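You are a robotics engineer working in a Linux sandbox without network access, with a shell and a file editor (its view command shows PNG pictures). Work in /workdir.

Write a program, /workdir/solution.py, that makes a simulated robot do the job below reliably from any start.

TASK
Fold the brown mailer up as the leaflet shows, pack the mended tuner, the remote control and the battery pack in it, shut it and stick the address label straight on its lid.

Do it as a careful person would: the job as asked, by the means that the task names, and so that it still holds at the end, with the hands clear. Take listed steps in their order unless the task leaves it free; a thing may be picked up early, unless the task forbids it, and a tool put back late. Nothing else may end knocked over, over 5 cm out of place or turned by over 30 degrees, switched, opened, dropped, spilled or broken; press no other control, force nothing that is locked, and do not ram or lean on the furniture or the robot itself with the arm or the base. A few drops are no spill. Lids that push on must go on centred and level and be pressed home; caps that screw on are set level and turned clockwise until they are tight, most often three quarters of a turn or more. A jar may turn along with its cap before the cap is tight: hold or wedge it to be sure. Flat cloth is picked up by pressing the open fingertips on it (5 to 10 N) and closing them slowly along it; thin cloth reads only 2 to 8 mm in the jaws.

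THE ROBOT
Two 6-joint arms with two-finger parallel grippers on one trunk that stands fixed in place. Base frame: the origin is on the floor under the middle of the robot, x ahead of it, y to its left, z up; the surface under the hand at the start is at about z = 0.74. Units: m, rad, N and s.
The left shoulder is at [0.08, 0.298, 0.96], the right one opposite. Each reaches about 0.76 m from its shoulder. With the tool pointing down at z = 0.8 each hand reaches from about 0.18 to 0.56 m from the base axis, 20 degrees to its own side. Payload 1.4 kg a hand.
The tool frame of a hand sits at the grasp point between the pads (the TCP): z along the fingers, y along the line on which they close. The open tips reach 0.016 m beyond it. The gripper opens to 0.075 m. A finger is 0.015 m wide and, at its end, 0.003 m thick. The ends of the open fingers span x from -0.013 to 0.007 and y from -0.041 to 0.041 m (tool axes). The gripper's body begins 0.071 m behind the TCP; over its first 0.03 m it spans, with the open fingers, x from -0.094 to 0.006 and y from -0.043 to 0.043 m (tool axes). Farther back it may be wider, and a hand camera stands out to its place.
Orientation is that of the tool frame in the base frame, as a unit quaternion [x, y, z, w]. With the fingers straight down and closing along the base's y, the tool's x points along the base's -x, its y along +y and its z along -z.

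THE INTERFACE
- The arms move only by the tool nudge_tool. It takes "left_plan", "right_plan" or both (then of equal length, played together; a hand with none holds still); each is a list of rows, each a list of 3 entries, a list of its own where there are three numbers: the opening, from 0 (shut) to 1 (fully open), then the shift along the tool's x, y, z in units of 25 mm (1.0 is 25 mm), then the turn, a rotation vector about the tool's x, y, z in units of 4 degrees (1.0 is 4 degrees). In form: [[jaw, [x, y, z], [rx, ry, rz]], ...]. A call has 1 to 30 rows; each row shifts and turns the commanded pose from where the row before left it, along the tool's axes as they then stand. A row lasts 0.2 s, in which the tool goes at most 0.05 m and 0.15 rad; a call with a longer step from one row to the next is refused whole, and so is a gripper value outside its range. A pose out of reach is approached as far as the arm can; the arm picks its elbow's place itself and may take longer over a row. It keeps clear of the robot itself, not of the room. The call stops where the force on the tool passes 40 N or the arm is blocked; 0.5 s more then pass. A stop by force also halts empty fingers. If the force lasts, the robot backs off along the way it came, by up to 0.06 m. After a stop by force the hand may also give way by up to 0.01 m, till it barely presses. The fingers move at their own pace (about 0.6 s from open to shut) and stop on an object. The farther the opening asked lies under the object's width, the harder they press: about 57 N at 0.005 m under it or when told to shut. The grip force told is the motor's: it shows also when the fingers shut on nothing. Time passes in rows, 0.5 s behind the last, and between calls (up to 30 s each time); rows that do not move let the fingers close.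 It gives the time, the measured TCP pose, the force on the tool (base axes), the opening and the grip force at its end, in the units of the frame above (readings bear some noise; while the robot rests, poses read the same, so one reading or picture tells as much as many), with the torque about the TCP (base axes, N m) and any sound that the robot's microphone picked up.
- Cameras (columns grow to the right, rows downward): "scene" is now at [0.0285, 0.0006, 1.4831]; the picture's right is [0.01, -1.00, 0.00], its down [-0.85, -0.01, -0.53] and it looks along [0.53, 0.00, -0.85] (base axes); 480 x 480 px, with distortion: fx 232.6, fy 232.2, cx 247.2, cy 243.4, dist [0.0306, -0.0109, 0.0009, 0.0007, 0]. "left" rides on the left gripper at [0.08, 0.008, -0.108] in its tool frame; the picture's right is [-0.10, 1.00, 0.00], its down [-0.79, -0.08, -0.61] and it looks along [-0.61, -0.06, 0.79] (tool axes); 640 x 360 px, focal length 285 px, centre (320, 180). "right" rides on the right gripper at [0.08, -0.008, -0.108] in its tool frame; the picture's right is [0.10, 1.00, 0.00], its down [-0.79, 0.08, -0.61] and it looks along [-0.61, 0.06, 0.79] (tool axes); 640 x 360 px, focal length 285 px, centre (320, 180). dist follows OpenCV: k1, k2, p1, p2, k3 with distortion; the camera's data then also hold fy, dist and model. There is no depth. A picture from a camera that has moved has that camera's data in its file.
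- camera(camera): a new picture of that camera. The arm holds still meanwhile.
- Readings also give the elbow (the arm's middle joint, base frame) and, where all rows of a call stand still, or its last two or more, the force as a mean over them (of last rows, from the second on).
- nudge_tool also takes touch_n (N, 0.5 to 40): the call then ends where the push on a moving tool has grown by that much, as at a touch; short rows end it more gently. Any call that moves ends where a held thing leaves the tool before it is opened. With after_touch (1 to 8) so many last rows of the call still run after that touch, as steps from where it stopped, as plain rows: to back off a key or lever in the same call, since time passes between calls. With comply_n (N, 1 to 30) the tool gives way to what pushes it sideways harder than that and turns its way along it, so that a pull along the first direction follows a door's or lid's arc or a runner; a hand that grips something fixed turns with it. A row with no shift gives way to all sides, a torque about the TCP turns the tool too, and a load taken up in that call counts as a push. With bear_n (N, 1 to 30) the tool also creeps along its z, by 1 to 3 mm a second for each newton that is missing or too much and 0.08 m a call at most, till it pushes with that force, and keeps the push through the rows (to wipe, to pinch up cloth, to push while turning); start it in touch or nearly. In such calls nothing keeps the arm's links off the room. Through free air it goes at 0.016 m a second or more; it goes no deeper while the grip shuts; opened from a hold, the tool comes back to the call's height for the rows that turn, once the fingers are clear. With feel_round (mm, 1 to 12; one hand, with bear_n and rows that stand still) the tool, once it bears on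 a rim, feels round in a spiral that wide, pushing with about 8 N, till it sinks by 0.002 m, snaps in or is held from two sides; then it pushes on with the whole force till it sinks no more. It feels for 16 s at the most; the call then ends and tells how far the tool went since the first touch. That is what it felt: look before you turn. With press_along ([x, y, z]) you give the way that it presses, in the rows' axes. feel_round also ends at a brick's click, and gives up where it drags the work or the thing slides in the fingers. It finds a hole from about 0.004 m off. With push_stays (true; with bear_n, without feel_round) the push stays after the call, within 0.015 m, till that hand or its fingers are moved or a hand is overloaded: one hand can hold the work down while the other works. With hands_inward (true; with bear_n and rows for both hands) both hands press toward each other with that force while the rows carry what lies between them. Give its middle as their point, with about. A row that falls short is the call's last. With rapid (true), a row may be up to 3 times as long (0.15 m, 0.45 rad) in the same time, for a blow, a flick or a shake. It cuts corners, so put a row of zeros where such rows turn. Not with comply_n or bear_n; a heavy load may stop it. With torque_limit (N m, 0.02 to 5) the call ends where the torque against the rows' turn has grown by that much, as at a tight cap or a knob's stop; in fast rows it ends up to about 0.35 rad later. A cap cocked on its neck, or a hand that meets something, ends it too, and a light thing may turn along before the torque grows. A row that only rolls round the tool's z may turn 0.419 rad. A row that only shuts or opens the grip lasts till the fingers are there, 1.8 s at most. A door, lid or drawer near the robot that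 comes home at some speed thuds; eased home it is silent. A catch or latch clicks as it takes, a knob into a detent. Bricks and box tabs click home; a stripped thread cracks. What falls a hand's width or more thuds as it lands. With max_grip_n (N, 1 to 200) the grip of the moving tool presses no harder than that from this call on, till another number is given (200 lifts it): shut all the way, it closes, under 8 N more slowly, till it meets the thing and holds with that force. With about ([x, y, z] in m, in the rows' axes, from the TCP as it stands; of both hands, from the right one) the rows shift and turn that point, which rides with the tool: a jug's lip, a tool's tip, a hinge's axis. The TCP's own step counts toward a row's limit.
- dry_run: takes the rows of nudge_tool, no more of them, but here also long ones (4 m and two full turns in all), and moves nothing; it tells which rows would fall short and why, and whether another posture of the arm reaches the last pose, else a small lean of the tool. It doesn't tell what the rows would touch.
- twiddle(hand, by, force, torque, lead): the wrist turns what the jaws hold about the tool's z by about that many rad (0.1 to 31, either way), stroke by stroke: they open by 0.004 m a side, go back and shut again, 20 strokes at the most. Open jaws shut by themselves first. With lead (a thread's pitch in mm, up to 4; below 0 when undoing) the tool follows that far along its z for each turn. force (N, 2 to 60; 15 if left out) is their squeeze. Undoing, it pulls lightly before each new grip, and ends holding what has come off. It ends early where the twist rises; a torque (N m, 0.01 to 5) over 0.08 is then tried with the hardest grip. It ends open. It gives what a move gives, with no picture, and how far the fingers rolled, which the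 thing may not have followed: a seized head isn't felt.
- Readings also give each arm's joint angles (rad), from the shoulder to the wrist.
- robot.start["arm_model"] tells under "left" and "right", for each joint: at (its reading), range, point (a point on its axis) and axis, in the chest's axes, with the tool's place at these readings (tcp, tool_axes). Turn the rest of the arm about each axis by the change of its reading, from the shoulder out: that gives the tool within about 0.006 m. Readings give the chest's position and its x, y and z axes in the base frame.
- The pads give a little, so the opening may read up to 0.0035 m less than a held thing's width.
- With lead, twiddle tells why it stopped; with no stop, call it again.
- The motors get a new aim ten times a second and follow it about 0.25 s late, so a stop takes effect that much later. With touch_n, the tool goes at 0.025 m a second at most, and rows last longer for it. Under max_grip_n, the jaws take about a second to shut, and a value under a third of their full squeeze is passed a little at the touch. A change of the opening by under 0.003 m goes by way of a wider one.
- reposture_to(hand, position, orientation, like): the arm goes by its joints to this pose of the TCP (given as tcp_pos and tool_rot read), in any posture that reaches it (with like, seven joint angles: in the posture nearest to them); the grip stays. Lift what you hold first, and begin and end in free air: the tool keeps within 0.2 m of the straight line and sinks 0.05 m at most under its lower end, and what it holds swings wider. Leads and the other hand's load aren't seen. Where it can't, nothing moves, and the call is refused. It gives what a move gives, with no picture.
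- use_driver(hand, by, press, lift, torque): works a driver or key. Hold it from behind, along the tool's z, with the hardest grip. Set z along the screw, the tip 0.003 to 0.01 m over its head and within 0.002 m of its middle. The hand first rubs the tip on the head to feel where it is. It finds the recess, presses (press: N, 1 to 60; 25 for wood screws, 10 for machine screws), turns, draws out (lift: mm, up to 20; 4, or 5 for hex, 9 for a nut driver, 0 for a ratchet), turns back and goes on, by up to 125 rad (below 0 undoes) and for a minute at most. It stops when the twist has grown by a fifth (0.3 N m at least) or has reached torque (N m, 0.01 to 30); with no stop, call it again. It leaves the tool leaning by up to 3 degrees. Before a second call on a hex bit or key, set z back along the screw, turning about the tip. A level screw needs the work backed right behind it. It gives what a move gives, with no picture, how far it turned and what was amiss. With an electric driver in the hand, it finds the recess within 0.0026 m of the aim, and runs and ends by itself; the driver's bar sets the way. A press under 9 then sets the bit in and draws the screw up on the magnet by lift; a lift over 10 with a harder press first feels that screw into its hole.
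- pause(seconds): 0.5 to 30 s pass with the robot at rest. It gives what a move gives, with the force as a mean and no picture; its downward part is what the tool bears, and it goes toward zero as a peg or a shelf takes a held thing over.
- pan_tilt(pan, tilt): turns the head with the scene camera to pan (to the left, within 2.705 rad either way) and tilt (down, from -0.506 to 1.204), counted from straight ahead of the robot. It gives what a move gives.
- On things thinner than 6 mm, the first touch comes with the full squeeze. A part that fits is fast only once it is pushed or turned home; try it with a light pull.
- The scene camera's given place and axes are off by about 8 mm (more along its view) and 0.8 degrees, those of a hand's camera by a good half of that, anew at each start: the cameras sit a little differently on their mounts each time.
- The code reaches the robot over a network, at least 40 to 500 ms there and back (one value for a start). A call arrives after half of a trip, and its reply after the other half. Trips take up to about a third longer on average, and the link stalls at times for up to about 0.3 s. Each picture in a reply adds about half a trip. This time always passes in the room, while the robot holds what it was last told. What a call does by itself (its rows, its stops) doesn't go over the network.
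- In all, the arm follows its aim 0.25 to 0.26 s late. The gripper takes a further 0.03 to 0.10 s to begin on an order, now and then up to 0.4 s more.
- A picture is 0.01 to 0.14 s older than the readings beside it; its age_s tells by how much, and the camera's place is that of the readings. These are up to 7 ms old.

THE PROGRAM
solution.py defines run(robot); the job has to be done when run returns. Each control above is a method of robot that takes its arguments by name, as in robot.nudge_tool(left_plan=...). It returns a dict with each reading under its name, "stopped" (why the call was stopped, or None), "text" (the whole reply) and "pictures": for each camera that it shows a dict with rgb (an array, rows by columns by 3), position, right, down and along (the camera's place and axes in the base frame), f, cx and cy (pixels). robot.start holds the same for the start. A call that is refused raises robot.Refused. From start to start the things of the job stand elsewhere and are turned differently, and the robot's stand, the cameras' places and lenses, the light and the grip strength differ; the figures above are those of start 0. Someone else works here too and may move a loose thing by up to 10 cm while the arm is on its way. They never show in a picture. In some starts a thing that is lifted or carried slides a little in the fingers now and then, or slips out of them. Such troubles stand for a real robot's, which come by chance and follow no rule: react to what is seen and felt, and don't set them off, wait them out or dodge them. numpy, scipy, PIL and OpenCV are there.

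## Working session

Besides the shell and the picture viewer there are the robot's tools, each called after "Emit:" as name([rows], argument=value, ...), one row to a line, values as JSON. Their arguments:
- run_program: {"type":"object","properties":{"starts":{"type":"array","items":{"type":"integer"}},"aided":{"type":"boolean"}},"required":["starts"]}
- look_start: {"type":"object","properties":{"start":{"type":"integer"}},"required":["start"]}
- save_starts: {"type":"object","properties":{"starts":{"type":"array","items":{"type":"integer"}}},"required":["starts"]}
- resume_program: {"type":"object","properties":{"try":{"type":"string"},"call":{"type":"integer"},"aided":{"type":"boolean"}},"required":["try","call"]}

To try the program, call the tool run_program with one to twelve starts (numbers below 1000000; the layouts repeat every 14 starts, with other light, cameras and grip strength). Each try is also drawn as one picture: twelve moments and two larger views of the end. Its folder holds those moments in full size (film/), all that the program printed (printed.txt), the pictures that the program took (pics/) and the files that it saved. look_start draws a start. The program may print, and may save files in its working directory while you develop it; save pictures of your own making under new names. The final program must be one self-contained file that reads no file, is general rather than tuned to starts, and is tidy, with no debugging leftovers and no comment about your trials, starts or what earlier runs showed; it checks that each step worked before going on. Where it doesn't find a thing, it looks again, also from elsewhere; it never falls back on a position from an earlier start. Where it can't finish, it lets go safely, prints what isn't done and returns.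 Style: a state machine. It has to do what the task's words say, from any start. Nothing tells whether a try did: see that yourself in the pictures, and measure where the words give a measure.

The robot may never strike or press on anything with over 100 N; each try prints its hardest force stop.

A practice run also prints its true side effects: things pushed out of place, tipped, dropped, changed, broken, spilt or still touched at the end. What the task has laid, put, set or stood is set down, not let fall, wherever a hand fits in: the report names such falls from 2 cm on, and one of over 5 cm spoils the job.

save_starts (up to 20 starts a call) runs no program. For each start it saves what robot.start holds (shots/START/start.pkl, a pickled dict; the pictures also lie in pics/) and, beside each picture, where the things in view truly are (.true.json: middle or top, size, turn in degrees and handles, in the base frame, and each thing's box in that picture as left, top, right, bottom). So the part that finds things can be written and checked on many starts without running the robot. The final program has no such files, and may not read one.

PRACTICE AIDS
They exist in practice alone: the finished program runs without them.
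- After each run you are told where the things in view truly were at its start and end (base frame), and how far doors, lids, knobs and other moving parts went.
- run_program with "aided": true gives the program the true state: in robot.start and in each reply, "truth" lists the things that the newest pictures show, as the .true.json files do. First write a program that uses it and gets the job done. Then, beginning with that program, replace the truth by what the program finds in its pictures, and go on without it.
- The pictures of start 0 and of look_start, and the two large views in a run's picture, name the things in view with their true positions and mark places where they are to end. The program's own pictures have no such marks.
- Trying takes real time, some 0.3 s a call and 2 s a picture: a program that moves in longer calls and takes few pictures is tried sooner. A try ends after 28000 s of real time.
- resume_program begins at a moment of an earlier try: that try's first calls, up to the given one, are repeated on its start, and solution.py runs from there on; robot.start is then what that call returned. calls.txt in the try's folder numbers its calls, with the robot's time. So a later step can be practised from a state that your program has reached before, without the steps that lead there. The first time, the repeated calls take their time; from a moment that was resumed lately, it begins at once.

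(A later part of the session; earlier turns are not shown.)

```bash
cd /workdir && cat src/g_walls.py src/h_sides.py
```

```text
# ---------------------------------------------------------------- the back and front walls

ONE_CARD = (0.0014, 0.0045)  # what the jaws read on one layer of card
SET_WALL = 54  # a wall that rests steeper than this has been bent far over
WALL_SWING = ((15, 32, -22), (30, 28, -15), (50, 22, -5), (70, 10, 14), (86, 0, 30))  # back wall, wing and slant of the fingers


def holds(arm, widths):
    return widths[0] < arm.width < widths[1]


class Walls(Bench):
    wall_is_set = False

    def side_is_up(self, arm):
        return self.folds["outer", arm.side] > 20

    def by_wing(self, arm, back, lid, wing, slant, jaw=0.0, push=(0, 0, 0), out=0.0, u=0.192):
        """A pinch on the hand's own wing of the lid, the fingers slanting toward the wall."""
        s, out = arm.side, out - 0.014
        pose = self.on(("wing", s), {"back": back, "lid": lid, ("wing", s): wing},
                       (u + out * sind(slant), s * (0.135 + out * cosd(slant)), CARD / 2), ori(-s * (90 + slant), 90, -s * 90), jaw)
        return pose.but(push=self.box.R @ vec(*push))

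    def at_wing_edge(self, tilt, deg, along=0.0, down=0.0, beyond=0.0, above=0.0):
        """The left hand's outer finger against the edge of its wing, bent by deg, pushing along the card."""
        ray, normal = vec(0, cosd(deg), sind(deg)), vec(0, -sind(deg), cosd(deg))
        push = crease_moment(deg, 0.114) / 0.065 * normal * (along > 0) - along * ray - down * Z
        return {self.left: self.at(vec(0.208, 0.092, 0.002 + above) + (0.065 + beyond) * ray, rot(X, -tilt) @ ori(0, 18), JAW_MAX, push, 1)}

    def on_flat_lid(self):
        return self.at((0.195, -0.025, 0.005), ori(45, 33))

    def square_blank(self):
        self.drag(self.flat_place, 0.05, 0.11, 0.004)
        return "bend_wing"

    def bend_wing(self):
        """The right hand holds the lid down. The left one lifts the wing's edge by friction, till a fingertip fits under it."""
        left, right = self.both
        edge = self.at_wing_edge
        self.move({right: self.on_flat_lid().but(0.05 * Z), **edge(10, 0, beyond=0.01, above=0.06)}, speed=0.2)
        self.locate(LEFT_WING)
        self.hold_down(right, self.on_flat_lid(), 14)
        for force in (8, 9, 7, 8, 10, 6) * 2:
            if self.folds[LEFT_WING] > 4:
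                break
            self.move(edge(10, 0, beyond=0.008, above=0.025), edge(10, 0, beyond=0.006, above=0.01))
            self.move(edge(10, 0, beyond=0.006), speed=0.02)
            self.move(*[edge(10, 0, along, down) for along, down in ((1, 0), (1, 7), (2, 0), (2, 7), (force - 1, 5), (force, 2))], speed=0.04)
            self.move(edge(10, 15, force), edge(8, 34, force))
            slipped = (left.goal.p - left.now.p) @ self.box.R[:, 1] > 0.015
            self.move(edge(10, 16, 3.0), edge(10, 16, beyond=0.012))
            if slipped:
                self.locate(LEFT_WING)
            else:
                self.folds[LEFT_WING] = 6
        require(self.folds[LEFT_WING] > 4, "the wing's edge could not be lifted from the table")
        if self.folds[LEFT_WING] < 17:
            self.move(edge(22, 0, beyond=0.005, above=0.012))
            self.move(edge(22, 0, beyond=0.002), speed=0.02)
            self.move(edge(22, 0, 2, beyond=-0.002), edge(22, 12, 4, beyond=-0.003, above=-0.008), speed=0.04, rest=0)
            self.move(edge(20, 35, 3, above=-0.012), edge(15, 62, 1, above=-0.02), speed=0.07)
            self.move(edge(15, 30, beyond=0.015))
            self.folds[LEFT_WING] = 27
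        return "take_wing"

    def take_wing(self):
        left, right = self.both
        self.move({left: self.by_wing(left, 0, 0, 35, -25, 0.04, out=0.05)}, speed=0.2)
        self.locate(LEFT_WING)
        require(self.folds[LEFT_WING] > 15, "the wing does not stay bent")
        bent = max(35, self.folds[LEFT_WING])
        self.move({left: self.by_wing(left, 0, 0, bent, -25, 0.04, out=0.045).but(-0.015 * Z)})
        self.move({left: self.by_wing(left, 0, 0, bent, -25, 0.03, out=0.02).but(-0.003 * Z)},
                  {left: self.by_wing(left, 0, 0, bent, -25, 0.012).but(0.002 * Z)}, speed=0.05)
        self.move({left: self.by_wing(left, 0, 0, 35, -25)}, speed=0.03, rest=6, max_grip_n=25)
        require(holds(left, ONE_CARD), "the wing is not between the fingers")
        self.folds[LEFT_WING] = 33
        self.let_up(right)
        return "raise_back_wall"

    def retake_wing(self):
        """The left hand takes its wing where the half-raised back wall holds it in the air."""
        left = self.left

        def round_wing(jaw, out=0.0):
            back, lid = self.folds["back"], self.folds["lid"]
            slant = np.interp(back + lid, *np.transpose(WALL_SWING)[::2])
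            return {left: self.by_wing(left, back, lid, max(self.folds[LEFT_WING], 44 - 0.8 * (back + lid)), slant, jaw, out=out)}

        self.wall_is_set = self.folds["back"] > SET_WALL
        if not self.wall_is_set:
            self.drag(Frame(self.flat_place.o + 0.02 * X, 0), 0.0, 0.11, 0.004)
        self.move({left: self.at((0.02, 0.24, 0.17), ori(-70, 45), 0.05)}, round_wing(0.05, 0.06), speed=0.15)
        self.locate("back", "lid", LEFT_WING)
        self.move(round_wing(0.05, 0.05), round_wing(0.03), speed=0.06)
        self.grip([left], 0.0, 25, rest=6)
        require(holds(left, ONE_CARD), "the wing is not between the fingers")
        return "set_back_wall" if self.wall_is_set else "raise_back_wall"

    def raise_back_wall(self):
        """The left hand swings lid and wall up by the wing while the right one holds the floor."""
        left, right = self.both

        def on_floor():
            return self.at((-0.015, 0.04, 0.005), ori(55, 32))

        self.move({right: on_floor().but(0.03 * Z)}, speed=0.2)
        self.hold_down(right, on_floor(), 14)
        self.move(*[{left: self.by_wing(left, back, min(10, back / 3), wing, slant, push=1.8 * vec(-sind(back), 0, cosd(back)))}
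                    for back, wing, slant in WALL_SWING if back > self.folds["back"]], speed=0.06, max_grip_n=12)
        self.move({left: self.by_wing(left, 84, 3, 0, 30, push=(-1.5, 0, -4))}, max_grip_n=60, rest=3)
        require(holds(left, ONE_CARD), "the wing slipped from the fingers")
        self.folds.update({"back": 82, "lid": 5, LEFT_WING: 2})
        self.let_up(right)
        return "set_back_wall"

    def set_back_wall(self):
        """Held by both wings the wall is bent far over, to stay up, and the lid a little back, out of the sides' way."""
        left, right = self.both

        def wings(back, lid, push=(0, 0, 0)):
            return {left: self.by_wing(left, back, lid, min(lid, 0), 30, push=push), right: self.by_wing(right, back, lid, 0, max(24, 0.29 * (back + lid)), push=push)}

        def open_at(out):
            return {right: self.by_wing(right, self.folds["back"], self.folds["lid"], 0, 28, 0.06, out=out)}

        self.move({right: self.at((-0.03, -0.1, 0.1), ori(55, 35, 30), 0.06)}, open_at(0.06), speed=0.15)
        self.locate("back")
        self.move(open_at(0.05), open_at(0), speed=0.08)
        self.grip([right], 0.0, 60, rest=5)
        require(all(holds(arm, ONE_CARD) for arm in self.both), "a wing is not between the fingers")
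        self.move(wings(80, 0))
        if not self.wall_is_set:
            self.box = Frame([0.405, *self.fold_place.o[1:]], self.fold_place.yaw)
            self.move(wings(80, 0), speed=0.06)
            self.folds["back"] = 72
            self.locate("back")
            self.move(wings(85, 3, (-1.5, 0, -5)), wings(100, 8, (-2, 0, -5)), wings(118, 6, (-1.5, 0, -3.5)), wings(136, 7, (-1, 0, -2.8)), speed=0.06, rest=4)
            self.move(wings(130, -26, (-1, 0, -4)), speed=0.05, rest=3)
            self.move(wings(110, -10, (-1, 0, -2)), wings(88, -6), speed=0.06)
        self.box = self.fold_place
        self.move(wings(88, -6, (0.4, 0, 0)), speed=0.06)
        self.move({left: self.by_wing(left, 86, -7, 0, 30, 0.06)}, rest=4, max_grip_n=200)
        self.move({left: self.by_wing(left, 88, -7, 0, 25, 0.06, out=0.052)}, {left: self.at((-0.03, 0.17, 0.15), ori(-75, 40), JAW_MAX)}, speed=0.15)
        self.folds.update({"back": 84, "lid": -7, LEFT_WING: -3})
        return "raise_front_wall"

    def raise_front_wall(self):
        """The right hand lifts its side of the mailer by the wing, so that the left one can take the front wall and turn it up."""
        left, right = self.both

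        def lifted(deg, down=0.0):
            pose, pivot, turn = self.by_wing(right, 87, -6, 0, 23), self.box.out((0, 0.16, 0)), rot(self.box.R[:, 0], -deg)
            return {right: Pose(pivot + turn @ (pose.p - pivot), turn @ pose.R, 0.0, -down * Z)}

        def under(u, z, tilt, jaw=JAW_MAX):
            return {left: self.at((u, 0.035, z), rot(Y, -tilt) @ ori(-90, 38), jaw, finger=-1)}

        def wall_at(deg, jaw=0.0, down=0.0, radius=0.044):
            v, pitch = (0.07, 15) if self.side_is_up(left) else (0.04, 38)
            return {left: self.at((-0.064 - radius * cosd(deg), v, 0.002 + radius * sind(deg)), rot(Y, deg - 90) @ ori(-90, pitch), jaw, -down * Z)}

        self.move(under(-0.16, 0.11, 15), speed=0.2)
        self.locate("front", "back")
        if self.folds["front"] > 28:
            self.move(wall_at(max(40, self.folds["front"]), 0.05, radius=0.09), {**lifted(0, 3), **wall_at(48, 0.03)}, speed=0.06)
        else:
            self.move(lifted(0), lifted(20), speed=0.06)
            self.move(under(-0.165, 0.055, 18), under(-0.158, 0.022, 26), speed=0.08)
            self.move(under(-0.114, 0.022, 42), speed=0.06)
            self.move({**lifted(9), **under(-0.104, 0.027, 42, 0.05)}, {**lifted(0, 3), **under(-0.098, 0.032, 42, 0.02)}, speed=0.05)
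        self.move(wall_at(48), rest=4, max_grip_n=40)
        require(holds(left, (ONE_CARD[0], 0.01)), "the front wall is not between the fingers")
        self.move(wall_at(60, down=2), wall_at(75, down=3), wall_at(92, down=4), speed=0.06, max_grip_n=200)
        require(holds(left, (ONE_CARD[0], 0.01)), "the front wall slipped from the fingers")
        self.move({right: self.by_wing(right, 80, -6, 0, 23, 0.07)}, rest=3)
        self.move({right: self.by_wing(right, 82, -6, 10, 23, 0.07, out=0.055)}, {right: self.at((0.01, -0.19, 0.13), ori(70, 48, 20), 0.06)}, speed=0.15)
        self.folds.update({"front": 86, "back": 71})
        self.locate("front", "back")
        require(self.folds["back"] > SET_WALL, "the back wall does not stay up")
        if not self.lies_at(self.fold_place):
            self.slide([left], self.fold_place)
        self.bear_on(left, 8)
        return "hold_right_ears"


# ---------------------------------------------------------------- the ears and the side walls

THREE_CARDS = (0.007, 0.0115)
EAR_PUSH = {  # where an ear is pushed, and the fingers' lean and pitch by the ear's angle
    "front": (-0.104, {-10: (46, 24), 60: (56, 22), 120: (62, 12), 165: (66, 3)}),
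    "back": (0.095, {-10: (46, 15), 30: (56, 15), 90: (63, 20), 135: (67, 26), 165: (67, 31)})}


def sideways(s, lean, pitch):
    """Fingers pitched forward and leaned so that they point in from the side s."""
    return rot(X, -s * lean) @ ori(0, pitch)


def rolled(s, outer, over):
    """The folds of a side whose top and inner wall together have come over by an angle."""
    return {("outer", s): outer, ("top", s): min(over, 95), ("inner", s): max(over - 95, 0)}


class Sides(Walls):
    @property
    def rolling_hand(self):
        """The hand whose side is the next to be finished, if any."""
        return next((arm for arm in self.both if ("outer", arm.side) not in self.fast), None)

    def beside(self, arm, u, v, z, lean, pitch, jaw=0.0, push=(0, 0, 0)):
        return {arm: self.at((u, arm.side * v, z), sideways(arm.side, lean, pitch), jaw, push)}

    def astride(self, arm, jaw=0.0, down=0.0, lean=0.0, up=0.0, u=-0.038, pitch=38):
        """The fingers deep on both sides of the hand's own side of the mailer, the palm's edge on its top."""
        s, R = arm.side, ori(0, pitch)
        tip = vec(u, -s * 0.003, 0.069) + R @ vec(-0.006, 0, 0.077 - up)
        return {arm: self.at(s * 0.103 * Y + rot(X, -s * lean) @ tip, rot(X, -s * 1.15 * lean) @ R, jaw, -down * Z)}

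    def by_wall(self, arm, jaw=0.0, down=0.0, lean=0.0, up=0.0):
        """A pinch on the middle of the hand's own finished side wall."""
        s = arm.side
        return {arm: self.at(vec(0.01, s * 0.104, up) + rot(X, -s * lean) @ vec(0, -s * 0.0045, 0.028), rot(X, -s * 1.1 * lean) @ ori(0, 38), jaw, -down * Z)}

    def on_ear(self, arm, wall, deg, load=1.0, radius=0.041):
        s, (u, leans) = arm.side, EAR_PUSH[wall]
        turn, shift = placement((wall + " ear", s), {wall: self.folds[wall], (wall + " ear", s): deg})
        R = sideways(s, *[np.interp(deg, list(leans), column) for column in zip(*leans.values())])
        return {arm: self.at(turn @ vec(u, s * (0.1005 + radius), -0.005) + shift, R, 0.0, load * crease_moment(deg, 0.067) / radius * turn[:, 2])}

    def fold_ear(self, arm, wall, to=174):
        """An ear is folded in; it springs back by about half."""
        ear, rest = (wall + " ear", arm.side), 0.53 * (to - 8)
        for _ in range(2):
            now = self.folds[ear]
            if now > rest - 10:
                return
            self.move(self.beside(arm, 0.0, 0.18, 0.07, 50, 15), self.on_ear(arm, wall, now - 15, 0, 0.08), self.on_ear(arm, wall, now - 30, 0, 0.075), speed=0.15)
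            self.locate("back")
            self.move(self.on_ear(arm, wall, now - 30, 0))
            self.move(*[self.on_ear(arm, wall, deg) for deg in np.linspace(now, to, 9)], speed=0.07)
            self.move(*[self.on_ear(arm, wall, deg, load) for deg, load in zip(np.linspace(to, rest - 35, 6), (0.8, 0.6, 0.3, 0, 0, 0))])
            self.folds[ear] = rest
            self.locate(ear)
        require(self.folds[ear] > rest - 18, "an ear does not stay folded")

    def hold_right_ears(self):
        """The right hand folds its ears in and takes both between its fingers, which holds the two walls up."""
        left, right = self.both
        self.fold_ear(right, "front")
        self.fold_ear(right, "back", 130)
        self.move(self.beside(right, -0.005, 0.17, 0.08, 45, 25), self.beside(right, -0.01, 0.13, 0.105, 10, 35, 0.07), self.beside(right, -0.01, 0.112, 0.105, 0, 38, 0.07))
        self.locate("back")
        self.move(self.beside(right, 0.03, 0.11, 0.036, 0, 50, 0.07), speed=0.08)
        self.move(self.beside(right, 0.032, 0.1, 0.032, 0, 50, 0.007), rest=3, speed=0.012)
        self.move(self.astride(right, 0.007, pitch=52), self.astride(right, 0.007, 6, pitch=54), speed=0.025)
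        self.move({left: left.goal.but(jaw=0.04)}, rest=4, max_grip_n=200)
        self.move({left: left.goal.but(self.box.R @ vec(0, 0.03, 0.06))})
        return "square_back_wall"

    def square_back_wall(self):
        """The left hand pulls the lid upright by its wing; then the right one clamps its ears."""
        left, right = self.both

        def round_wing(back, jaw, out=0.0, wing=20):
            return {left: self.by_wing(left, back, self.folds["lid"], wing, 18, jaw, out=out)}

        self.move({left: self.at((-0.02, 0.17, 0.14), ori(-70, 45), 0.06)}, round_wing(self.folds["back"], 0.06, 0.055), speed=0.15)
        self.locate("front", "back")
        require(self.folds["front"] > 78, "the front wall fell back")
        self.move(round_wing(self.folds["back"], 0.06, 0.045), round_wing(self.folds["back"], 0.06, wing=12), speed=0.08)
        self.move(round_wing(92, 0.006, wing=0), speed=0.04, rest=2)
        self.folds["back"] = 89
        for _ in range(3):
            self.locate("back")
            if self.folds["back"] > 87:
                break
            self.move({left: left.goal.but(-0.12 * cosd(self.folds["back"]) * self.box.R[:, 0])}, speed=0.04)
        self.move(self.astride(right, 0.007, 8), speed=0.025)
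        self.grip([right], 0.0)
        require(holds(right, ONE_CARD), "the ears are not between the fingers")
        self.move({**self.astride(right, down=9), **round_wing(89, 0.05, wing=3)}, rest=3)
        self.move(round_wing(89, 0.05, 0.055), {left: self.at((0.0, 0.19, 0.15 if self.side_is_up(left) else 0.11), ori(-70, 50, -30))}, speed=0.15)
        self.locate("front", "back")
        require(min(self.folds["front"], self.folds["back"]) > 80, "the ears do not hold the walls up")
        return "raise_side"

    def raise_side(self):
        """With the ears in, the holding hand tips the mailer so that the other one gets under the side, and raises it."""
        arm = self.rolling_hand
        s = arm.side

        def hold(lean):
            return self.astride(self.right, down=9, lean=lean) if arm is self.left else self.by_wall(self.left, down=4 if lean else 12, lean=lean)

        def on_outer(deg, lean, radius, load=1.0):
            turn, shift = placement(("outer", s), {("outer", s): deg})
            return {arm: self.at(turn @ vec(-0.01, s * (0.103 + radius), -0.004) + shift, sideways(s, lean, 22), 0.0, load * 0.14 / radius * turn[:, 2])}

        if self.side_is_up(arm):
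            self.move(self.beside(arm, 0.02, 0.26, 0.15, 35, 20), self.beside(arm, 0.0, 0.24, 0.06, 60, 22), on_outer(28, 65, 0.075, 0))
            self.move(on_outer(55, 70, 0.06, 0), speed=0.06)
            self.folds["outer", s] = 54
            return "roll_side"
        self.fold_ear(arm, "front")
        self.fold_ear(arm, "back")
        self.move(self.beside(arm, 0.0, 0.18, 0.085, 45, 20), self.beside(arm, 0.03, 0.268, 0.1, 28, 20))
        self.locate()
        self.move(hold(14), speed=0.05)
        self.move(self.beside(arm, 0.03, 0.268, 0.05, 28, 20), self.beside(arm, 0.02, 0.225, 0.048, 40, 22), speed=0.06)
        self.move({**hold(10), **self.beside(arm, 0.0, 0.185, 0.042, 58, 22)}, {**hold(0), **on_outer(42, 68, 0.065)}, speed=0.05)
        self.folds["outer", s] = 38
        self.locate(("outer", s))
        require(self.side_is_up(arm), "the finger did not get under the side")
        self.move(on_outer(58, 68, 0.06), on_outer(75, 70, 0.056), on_outer(88, 70, 0.056), speed=0.05)
        self.move(on_outer(55, 70, 0.06, 0), speed=0.06)
        self.folds["outer", s] = 54
        return "roll_side"

    def roll_side(self):
        """One finger leads the inner wall over and down; the other one backs the outer wall, and the two close on them."""
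        arm, self.clicks = self.rolling_hand, 0
        s = arm.side

        def lead(outer, over, radius, lean, force):
            turn, shift = placement(("inner", s), rolled(s, outer, over))
            return {arm: self.at(turn @ vec(-0.016, s * (0.1833 + radius), -0.002) + shift, sideways(s, lean, 24), 0.06, force * turn[:, 2], -s)}

        def span(over, below, radius):
            inside = folded(("inner", s), rolled(s, 90, over), (-0.01, s * (0.1833 + radius), -CARD / 2))
            outside = folded(("outer", s), rolled(s, 90, over), (-0.01, s * (0.1766 - below), 0))
            gap = outside - inside
            lean = np.degrees(np.arctan2(-gap[2], s * gap[1]))
            return {arm: self.at((inside + outside) / 2, sideways(s, lean, 22), np.linalg.norm(gap), -2 * Z)}

        self.move(lead(52, 0, 0.035, 72, 0), speed=0.06, rest=2)
        self.locate(("outer", s))
        self.move(lead(70, 0, 0.036, 72, 1), lead(90, 0, 0.036, 72, 2), lead(90, 35, 0.038, 68, 3), lead(90, 70, 0.042, 45, 3), speed=0.05)
        self.folds.update({("outer", s): 90, ("top", s): 60, ("inner", s): max(12, self.folds["inner", s])})
        self.locate(("top", s))
        self.move(span(95, 0.022, 0.045), span(120, 0.026, 0.048), speed=0.04, max_grip_n=40)
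        self.move(span(150, 0.035, 0.048), span(180, 0.045, 0.045), speed=0.04)
        self.grip([arm], 0.0, 40)
        require(holds(arm, THREE_CARDS), "the inner wall did not come down against the ears")
        self.folds.update({("top", s): 90, ("inner", s): 90})
        return "latch_side"

    def retake_side(self):
        self.take_wall(self.rolling_hand)
        return "latch_side"

    def latch_side(self):
        """The palm presses the rolled side down till its tabs click into the floor, at last with the other hand off, so that the walls can settle."""
        arm = self.rolling_hand

        def clicks_under(force):
            self.move(self.astride(arm, 0.013, force, u=-0.028), speed=0.04)
            self.grip([arm], 0.0, 40)
            self.grip([arm], 0.013, rest=4)
            return self.clicks >= 2

        self.grip([arm], 0.011)
        self.locate()
        self.move(self.astride(arm, 0.011, up=0.02, u=-0.028), speed=0.05)
        self.move(self.astride(arm, 0.011, u=-0.028), self.astride(arm, 0.011, 6, u=-0.028), speed=0.025)
        latched = any(clicks_under(force) for force in (11, 14))
        self.leave_wall(self.other(arm))
        require(latched or any(clicks_under(force) for force in (14, 17, 20, 22, 22)), "the side's tabs did not click home")
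        self.move(self.astride(arm, 0.013, u=-0.028, up=0.004), speed=0.05)
        self.leave_wall(arm)
        return "finish_side"

    def finish_side(self):
        arm = self.rolling_hand
        self.fast |= {"front": 85} | {(name, arm.side): 90 for name in ("front ear", "back ear", "outer", "top", "inner")}
        return "change_sides" if arm is self.left else "turn_tray"

    def change_sides(self):
        """The left hand holds the mailer by its finished side."""
        left = self.left
        self.take_wall(left)
        self.move(self.by_wall(left, up=0.002))
        self.slide([left], self.second_place)
        self.move(self.by_wall(left, down=12))
        self.locate(("front ear", -1), ("back ear", -1))
        return "raise_side"

    def take_wall(self, arm):
        def above(share):
            return {arm: self.by_wall(arm, 0.045)[arm].but(share * self.box.R @ vec(-0.02, 0, 0.075))}

        self.move(above(1), speed=0.18)
        self.locate()
        self.move(above(0.8), self.by_wall(arm, 0.03), speed=0.08)
        self.grip([arm], 0.0)
        require(holds(arm, THREE_CARDS), "the side wall is not between the fingers")

    def leave_wall(self, arm):
        self.let_go([arm], 0.04)
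        self.move({arm: arm.goal.but(self.box.R @ vec(-0.025, 0, 0.085))}, speed=0.08)
```

```bash
cd /workdir && cat src/i_goods.py src/j_lid.py
```

```text
# ---------------------------------------------------------------- making room and packing

BERTHS = {TUNER: (0.029, 0.023, -15), BATTERY: (0.029, -0.057, -15), REMOTE: (-0.031, 0.0, 9)}  # u, v and the hand's lean
PITCHES = sorted(range(-30, 46, 5), key=lambda pitch: abs(pitch - 19))
BLANK_ZONES = (((-0.15, -0.175), (0.34, 0.175)), ((-0.078, -0.267), (0.078, 0.267)))
FOLDING_ZONE = ((-0.12, -0.3), (0.19, 0.275))
TRAY_ZONE = ((-0.12, -0.3), (0.14, 0.2))
HANDY_PLACE = Frame([0.48, 0.33, TABLE], 0)  # for the left hand
PACKING_SPACE = ((-0.053, -0.085), (0.07, 0.085))  # what the lid's flaps leave free


def in_zone(frame, zone, points):
    local = frame.into(points)[..., :2]
    return ((local > zone[0]) & (local < zone[1])).all(-1)


def footprint(thing, frame, ends=0.0, sides=0.0):
    """Points all over a thing's base, with margins."""
    return frame.out(np.mgrid[-1:1:7j, -1:1:5j, 0:1].reshape(3, -1).T * [thing.length / 2 + ends, thing.width / 2 + sides, 0])


def gripped_width(thing, turn):
    return thing.length if turn % 180 else thing.width


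def round_thing(thing, frame, turn, pitch):
    """The open fingers on both sides of a thing."""
    return Pose(frame.o + (0.004 + 0.006 * abs(sind(pitch))) * Z, ori(frame.yaw + turn, pitch), min(JAW_MAX, gripped_width(thing, turn) + 0.026))


def before(pose):
    """The pose from which the hand's camera sees what the fingers are about to take."""
    return pose.but(pose.R @ vec(0.01, 0, -0.07) + 0.015 * Z, JAW_MAX)


def at_berth(thing, box, pitch):
    u, v, lean = BERTHS[thing]
    z = CARD + 0.004 + 0.006 * sind(pitch) + thing.width / 2 * abs(sind(lean))
    return Pose(box.out([u, v, z]), box.R @ rot(Y, lean) @ ori(-90, pitch))


class Goods(Sides):
    def map_table(self, view):
        """Keeps the places on the table's level where there is no room: all but wood, card and the goods."""
        points = grid_round(Frame([0.5, 0, TABLE], 0), 0.65, 0.005)
        taken = view.warp(points, colour_layers(view)["solid"]) >= 0
        for thing, frame in self.goods.items():
            taken &= outside_by(frame, thing, points) > 0.02
        self.taken = points[ndimage.binary_opening(taken, iterations=2)]

    def choose_places(self):
        """The mailer is folded as far to the right as the things there allow."""
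        x, y, _ = self.taken.T
        side = np.clip(y[(x > 0.3) & (x < 0.52) & (y < self.box.o[1])].max(initial=-1) + 0.285, -0.05, 0.12)
        depth = x[(x > 0.5) & (np.abs(y - side) < 0.1)].min(initial=1) - 0.345
        self.flat_place = Frame([min(np.clip(self.box.o[0], 0.33, 0.36), max(depth, 0.3)), side, TABLE], 0)
        self.fold_place = Frame([0.44, side, TABLE], 55 * side)
        self.second_place = Frame([0.435, min(side + 0.08, 0.17), TABLE], 0)
        self.closing_place = Frame([0.425, max(side - 0.05, 0), TABLE], 60 * max(side - 0.05, 0))
        packing, labelling = vec(0.42, max(side - 0.07, -0.05), TABLE), vec(0.45, max(side - 0.12, -0.06), TABLE)
        self.packing_place = Frame(packing, self.left.bearing(packing) + 83)
        self.labelling_place = Frame(labelling, self.right.bearing(labelling) - 10)

    def seek(self, thing, arm, level, view=None):
        """A thing's frame as the head sees it or, failing that, as a hand sees it from several places."""
        frame, match = find_thing(view or self.look(), thing, Frame([0.5, arm.side * 0.2, level], 0), 0.42)
        for x, y in (frame.o[:2], (0.33, 0), (0.62, 0), (0.45, arm.side * 0.5)):
            if match > 1.15:
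                break
            spot = vec(np.clip(x, 0.25, 0.7), arm.side * np.clip(arm.side * y, arm.side * self.box.o[1] + 0.33, 0.5), level)
            self.move({arm: self.viewpoint(arm, spot, 0, -15, 0, 0.3)}, speed=0.18)
            frame, match = find_thing(self.look(arm), thing, Frame(spot, 0), 0.25)
        require(match > 1.15, f"the {thing.name} is not to be seen")
        return frame

    # -- planning

    def grasps(self, thing, frame, turns=(0, 180), pitches=PITCHES):
        """The turns and pitches with which the left hand reaches a thing."""
        for pitch in pitches:
            for turn in turns:
                pose = round_thing(thing, frame, turn, pitch)
                facing = abs(wrap(frame.yaw + turn - self.left.bearing(frame.o))) < 100
                if facing and gripped_width(thing, turn) < 0.06 and self.left.reaches(pose) and self.left.reaches(pose.but(0.05 * Z)):
                    yield turn, pitch

    def packing_pitches(self, thing, box):
        """For each pitch with which a thing may be taken, the one with which it is laid into the mailer."""
        poses = {pitch: at_berth(thing, box, pitch) for pitch in PITCHES if 10 <= pitch <= 35}
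        possible = [pitch for pitch, pose in poses.items() if self.left.reaches(pose) and self.left.reaches(pose.but(0.09 * Z))]
        nearest = {pitch: min(possible, key=lambda other: abs(other - pitch), default=25) for pitch in PITCHES}
        return {pitch: other for pitch, other in nearest.items() if thing.length * abs(sind(other - pitch)) < 0.012}

    def free_spots(self, thing, zones):
        """Frames on the table where a thing can wait and be taken again, the handiest first."""
        room = KDTree(np.vstack([self.taken] + [footprint(other, frame) for other, frame in self.goods.items() if other is not thing]))
        spots = []
        for point in grid_round(HANDY_PLACE, 0.22, 0.012).reshape(-1, 3):
            if room.query(point)[0] < 0.025 or any(in_zone(*zone, point) for zone in zones):
                continue
            for turn in (0, -20, 20, -45, 45):
                frame = Frame(point, self.left.bearing(point) + turn)
                gap = room.query(footprint(thing, frame, 0.005, 0.018))[0].min()
                if gap > 0.01 and not any(in_zone(*zone, footprint(thing, frame, 0.006, 0.006)).any() for zone in zones):
                    spots.append((abs(point[0] - 0.5) + 0.002 * abs(turn) - 6 * min(gap, 0.03), frame))
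        return [frame for _, frame in sorted(spots, key=lambda spot: spot[0])]

    def plan_parking(self, thing, grasps, zones):
        """One of the grasps of a thing, a spot outside some zones where it can be taken for packing, and the pose that sets it down there."""
        pitches = list(self.packing_pitches(thing, self.packing_place))
        for handy in (True, False):
            for spot in self.free_spots(thing, zones)[:240:2]:
                grasp = next((grasp for turn, pitch in grasps for grasp in self.grasps(thing, spot, (turn, turn + 180), [pitch])), None)
                if grasp and (not handy or any(self.grasps(thing, spot, pitches=pitches))):
                    return next(one for one in grasps if one[1] == grasp[1] and (one[0] - grasp[0]) % 180 == 0), spot, round_thing(thing, spot, *grasp)
        raise Failed(f"the {thing.name} cannot be brought to a free place")

    # -- handling

    def pick_up(self, thing, turn, pitch):
        """Takes a thing if it still lies where it was seen; tells whether it did."""
        left, expected = self.left, self.goods[thing]
        self.move({left: before(round_thing(thing, expected, turn, pitch))}, speed=0.18)
        frame, match = find_thing(self.look(left), thing, expected, 0.12)
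        if match < 1.15 or np.linalg.norm(frame.o - expected.o) > 0.025 or abs(frame.yaw - expected.yaw) > 15:
            self.move({left: self.parked(left)}, speed=0.2)
            self.goods[thing] = frame if match > 1.3 else self.seek(thing, left, TABLE)
            return False
        pose, width = round_thing(thing, frame, turn, pitch), gripped_width(thing, turn)
        self.move({left: pose.but(0.035 * Z)}, {left: pose.but(0.015 * Z)}, speed=0.08)
        self.move({left: pose}, speed=0.025)
        self.grip([left], 0.0)
        self.move({left: left.goal.but(0.06 * Z)}, speed=0.1)
        require(holds(left, (width - 0.007, width + 0.005)), f"the {thing.name} is not between the fingers")
        return True

    def set_down(self, thing, pose, *by_way_of):
        left, width = self.left, self.left.width
        for keys, speed in ((by_way_of, 0.15), ([pose.toward(by_way_of[-1], 0.15)], 0.08), ([pose], 0.025)):
            self.move(*[{left: key.but(jaw=0.0)} for key in keys], speed=speed)
            require(left.width > 0.01, f"the {thing.name} slipped from the fingers")
        self.grip([left], width + 0.007)
        self.move({left: by_way_of[-1].but(jaw=width + 0.007)}, speed=0.1)

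    def shove(self, pose, by):
        """The shut fingers press on a thing and drag it along."""
        left = self.left
        self.move({left: pose.but(0.06 * Z)}, speed=0.18)
        self.hold_down(left, pose, 3)
        self.move({left: pose.but(by, push=unit(by) - 3 * Z)}, speed=0.05)
        self.let_up(left, 0.06)

    def draw_near(self, thing):
        """A thing that lies where the hand cannot take it is dragged by its near end."""
        left, frame = self.left, self.goods[thing]
        by = 0.12 * unit(HANDY_PLACE.o - frame.o)
        end = max(footprint(thing, frame, -0.015, -thing.width / 2), key=by.dot) + thing.height * Z
        pose = next(filter(left.reaches, [Pose(end, ori(left.bearing(end) - 10, pitch, 90)) for pitch in (*PITCHES, 50, 55, 60)]), None)
        require(pose, f"the {thing.name} is out of reach")
        self.shove(pose, by)
        self.move({left: self.parked(left)}, speed=0.2)
        self.goods[thing] = self.seek(thing, left, TABLE)

    def move_aside(self, thing, zones):
        grasps = list(self.grasps(thing, self.goods[thing], (0, 180, 90, 270)))
        if not grasps:
            return self.draw_near(thing)
        grasp, spot, pose = self.plan_parking(thing, grasps, zones)
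        if self.pick_up(thing, *grasp):
            self.set_down(thing, pose, pose.but(0.06 * Z))
            self.goods[thing] = spot

    def make_room(self):
        """Goods that lie where the blank is slid or the hands work low are moved aside."""
        zones = [(self.box.toward(self.flat_place, share), zone) for share in np.linspace(0, 1, 5) for zone in BLANK_ZONES]
        zones.append((Frame(self.fold_place.o, 0), FOLDING_ZONE))
        for thing in (REMOTE, TUNER, BATTERY):
            if any(in_zone(*zone, footprint(thing, self.goods[thing])).any() for zone in zones):
                self.move_aside(thing, zones)
                return "make_room"
        return "square_blank"

    def carry_tray(self, goal):
        """The right hand slides the open mailer to a frame by its side wall."""
        right = self.right
        for _ in range(3):
            if self.lies_at(goal, 0.015, 5):
                return
            self.take_wall(right)
            self.move(self.by_wall(right, up=0.002))
            self.slide([right], goal)
            self.catch_up([right])
            self.leave_wall(right)
            self.locate(within=0.2)
        require(self.lies_at(goal, 0.025, 8), "the mailer could not be slid into place")

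    def leave_tray(self):
        self.move({self.right: self.at((-0.04, -0.22, 0.13), ori(0, 38), 0.04)}, {self.right: self.parked(self.right)}, speed=0.2)

    def turn_tray(self):
        """The mailer is turned so that the left hand reaches in beside the upright lid."""
        self.move({self.left: self.at((-0.04, 0.22, 0.13), ori(0, 38), 0.04)}, {self.left: self.parked(self.left)}, speed=0.2)
        self.carry_tray(self.packing_place)
        self.leave_tray()
        return "pack"

    def way_in(self):
        """Poses by which the left hand gets round the lid's wing."""
        return [self.at((0.1, 0.31, 0.1), ori(-60, 5), JAW_MAX), self.at((-0.01, 0.25, 0.125), ori(-80, 5), JAW_MAX)]

    def lies_inside(self, thing):
        """The left hand looks whether a thing lies at its berth."""
        left = self.left
        self.move({left: self.viewpoint(left, self.box.out((-0.01, -0.06, 0)), -7, -15, 0, 0.3)})
        return find_thing(self.look(left), thing, Frame(self.box.out([*BERTHS[thing][:2], CARD]), self.box.yaw - 90), 0.03, 25)[1] > 0.7

    def pack(self):
        left = self.left
        thing = next(iter(self.goods), None)
        if thing is None:
            return "bend_lid_wings"
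        self.goods[thing] = self.seek(thing, left, TABLE)
        pitches = self.packing_pitches(thing, self.box)
        grasp = next(self.grasps(thing, self.goods[thing], pitches=list(pitches)), None)
        if grasp is None:
            self.move_aside(thing, [(self.box, TRAY_ZONE)])
        elif self.pick_up(thing, *grasp):
            self.move(*[{left: pose.but(jaw=0.0)} for pose in self.way_in()], speed=0.15)
            self.locate()
            berth = at_berth(thing, self.box, pitches[grasp[1]])
            self.set_down(thing, berth, berth.but(self.box.R @ vec(-0.5 * BERTHS[thing][0], 0, 0.105)))
            if self.lies_inside(thing):
                del self.goods[thing]
            self.move(*[{left: pose} for pose in self.way_in()[::-1]], speed=0.2)
        self.move({left: self.parked(left)}, speed=0.2)
        return "pack"


# ---------------------------------------------------------------- shutting the lid

class Lid(Goods):
    def by_tuck(self, deg, jaw=0.0, out=0.0, down=0.0):
        """The left hand's pinch on its end of the tuck flap."""
        pose = self.on("tuck", {**self.folds, "tuck": deg}, (0.292 + out * sind(30), 0.064 + out * cosd(30), CARD / 2), ori(-120, 90, -90), jaw)
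        return {self.left: pose.but(push=-down * Z)}

    def cup(self, arm, lid, v, ahead=0.036, behind=0.0, inward=0.0, closing=0.0):
        """The fingers round the lid's side edge, one behind the lid and one ahead of it, against the wing."""
        s = arm.side
        return self.on("lid", {"back": self.folds["back"], "lid": lid}, (0.212, s * v, (ahead - behind) / 2),
                       ori(-s * 106, 90, -s * 90), ahead + behind, (0, -s * inward, closing))

    def bend_lid_wings(self):
        """Each hand takes its wing; one holds the lid while the other bends its wing far in."""
        left, right = self.both

        def wing(arm, deg, jaw=0.0, out=0.0, down=0.0):
            return {arm: self.by_wing(arm, self.folds["back"], self.folds["lid"], deg, 45, jaw, -down * Z, out, 0.216)}

        def as_they_stand(jaw, out=0.0):
            return {**wing(left, self.folds[LEFT_WING], jaw, out), **wing(right, self.folds[RIGHT_WING], jaw, out)}

        self.move({right: self.at((-0.04, -0.22, 0.13), ori(0, 38), 0.04)}, speed=0.2)
        self.carry_tray(self.closing_place)
        self.move({arm: self.at((-0.01, arm.side * 0.23, 0.16), ori(-arm.side * 60, 45), 0.05) for arm in self.both}, speed=0.2)
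        if min(self.folds[panel] for panel in WINGS) < 52:
            self.move(as_they_stand(0.05, 0.06), speed=0.15)
            self.locate("lid", *WINGS)
            self.move(as_they_stand(0.05, 0.05), as_they_stand(0.05), speed=0.08)
            self.grip(self.both, 0.0, 60, rest=5)
            require(all(holds(arm, ONE_CARD) for arm in self.both), "a wing is not between the fingers")
            self.folds.update(back=88, lid=6)
            self.box = Frame(self.closing_place.o + 0.022 * X, self.closing_place.yaw)
            self.move(*[{**wing(left, deg, down=2), **wing(right, 20, down=2)} for deg in (35, 70, 95, 125)], speed=0.06)
            self.move(*[wing(left, deg, down=2) for deg in (95, 66)], *[wing(right, deg, down=2) for deg in (45, 70, 95, 125)], speed=0.06)
            self.folds.update(dict.fromkeys(WINGS, 62))
            self.move(wing(right, 95), as_they_stand(0.0), speed=0.08)
            self.grip(self.both, 0.03, rest=4)
            self.move(as_they_stand(0.03, 0.06))
            self.folds.update(back=86, lid=0)
        return "bend_tuck"

    def bend_tuck(self):
        left, right = self.both
        self.move({**self.by_tuck(self.folds["tuck"], 0.05, 0.07), right: self.cup(right, 0, 0.17)})
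        self.locate("lid", "tuck", *WINGS)
        require(min(self.folds[panel] for panel in WINGS) > 45, "the lid's wings do not stay bent")
        if self.folds["tuck"] < 28:
            self.move(self.by_tuck(self.folds["tuck"], 0.05, 0.05), self.by_tuck(self.folds["tuck"], 0.05), speed=0.08)
            self.grip([left], 0.0, 60, rest=5)
            require(holds(left, ONE_CARD), "the tuck flap is not between the fingers")
            self.folds.update(back=88, lid=3)
            self.move(*[self.by_tuck(deg, down=3) for deg in np.linspace(self.folds["tuck"], 88, 5)], speed=0.06)
            self.move(self.by_tuck(65, down=1), self.by_tuck(42), speed=0.08)
            self.grip([left], 0.03, rest=4)
            self.move(self.by_tuck(42, 0.03, 0.08))
            self.folds.update(back=86, lid=0, tuck=38)
        return "lower_lid"

    def lower_lid(self):
        """Both hands push the wings in and lower the lid till the wings are between the side walls; the right one then clamps its wing to the lid."""
        left, right = self.both

        def cups(lid, v, **more):
            return {arm: self.cup(arm, lid, v, **more) for arm in self.both}

        self.move(cups(self.folds["lid"], 0.165, behind=0.03))
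        self.locate("lid", "tuck")
        require(self.folds["tuck"] > 22, "the tuck flap does not stay bent")
        lid = self.folds["lid"]
        self.move(cups(lid, 0.13, behind=0.03))
        self.move(cups(lid, 0.1, behind=0.03, inward=1), cups(lid, 0.082, behind=0.02, inward=2), cups(lid + 2, 0.07, behind=0.002, inward=3), speed=0.04)
        self.folds["back"] = 89
        self.move(*[cups(deg, 0.069, inward=3, closing=1.4) for deg in np.linspace(lid + 10, 50, 4)], speed=0.04)
        self.move({right: self.cup(right, 50, 0.066, 0.004, -0.004, 3, 1.4)}, speed=0.02, rest=4, max_grip_n=60)
        require(holds(right, (0.004, 0.012)), "the lid and its wing are not between the fingers")
        self.box = Frame(self.box.out((-0.012, 0, 0)), self.box.yaw)
        self.move({left: self.cup(left, 50, 0.1), right: self.cup(right, 50, 0.066, 0.004, -0.004).but(push=-1.5 * Z)}, {left: self.cup(left, 50, 0.15)}, speed=0.05)
        self.folds.update({"lid": 50, LEFT_WING: 86, RIGHT_WING: 172})
        return "tuck_in"

    def tuck_in(self):
        """The left fingers, astride the lid's front crease, fold the flap under and lead it in behind the front wall."""
        left, right = self.both

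        def ridge(lid, tuck, on_flap, on_lid, load=0.0, flap_gap=0.0, lid_gap=0.0, down=0.0):
            folds = {"back": 90, "lid": lid, "tuck": tuck}
            a, b = folded("tuck", folds, (0.262 + on_flap, -0.02, -0.001 - flap_gap)), folded("lid", folds, (0.262 - on_lid, -0.02, -0.002 - lid_gap))
            force, span = load * 0.2 / on_flap * placement("tuck", folds)[0][:, 2], b - a
            R = rot(Y, -np.degrees(np.arctan2(span[2], span[0]))) @ ori(-90, 35)
            return {left: self.at((a + b) / 2, R, np.linalg.norm(span), force - down * Z),
                    right: self.cup(right, lid, 0.066, 0.004, -0.004).but(push=-self.box.R @ force * (1, 1, 0.6) - 1.5 * Z)}

        self.move({left: self.at((-0.02, 0.15, 0.18), ori(-90, 60), 0.06)}, speed=0.15)
        self.locate("lid")
        require(self.folds["lid"] > 35, "the lid did not come down")
        self.folds["back"] = 89
        self.move(ridge(50, 38, 0.048, 0.015, 0, 0.02, 0.02), speed=0.15)
        self.move(ridge(50, 38, 0.048, 0.015, lid_gap=0.008), speed=0.05)
        self.move(ridge(50, 60, 0.048, 0.02, 0.5, lid_gap=0.008), ridge(50, 80, 0.046, 0.025, 0.9, lid_gap=0.008), speed=0.04)
        self.move(ridge(52, 100, 0.042, 0.032, 1.0), ridge(55, 120, 0.038, 0.035, 0.4), speed=0.04)
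        self.move(ridge(68, 112, 0.038, 0.035, down=2), speed=0.04)
        self.move({right: self.cup(right, 68, 0.068, 0.016)}, rest=3)
        self.move({right: self.cup(right, 68, 0.14, 0.016)}, speed=0.06)
        self.move({left: ridge(69, 96, 0.03, 0.035)[left].but(jaw=0.058, push=-3 * Z)}, rest=3, max_grip_n=200)
        self.folds.update({"lid": 69, "tuck": 95, RIGHT_WING: 90})
        return "press_lid"

    def press_lid(self):
        left = self.left

        def on_lid(deg, down):
            return self.at(folded("lid", {"back": 90, "lid": deg}, (0.227, 0, -0.003)), ori(-90, 35), 0.06, -down * Z, 1)

        self.move({left: on_lid(80, 3)}, {left: on_lid(90, 4)}, {left: on_lid(90, 9)}, speed=0.03)
        self.move({left: on_lid(90, 0)}, {left: on_lid(90, 0).but(0.03 * Z)}, speed=0.04)
        self.move({arm: self.at((-0.02, arm.side * 0.1, 0.16), ori(-arm.side * 50, 25), JAW_MAX) for arm in self.both})
        self.folds.update({"lid": 90, "tuck": 90, **dict.fromkeys(WINGS, 90)})
        self.locate("lid")
        require(self.folds["back"] + self.folds["lid"] > 174, "the lid does not stay shut")
        return "turn_parcel"
```

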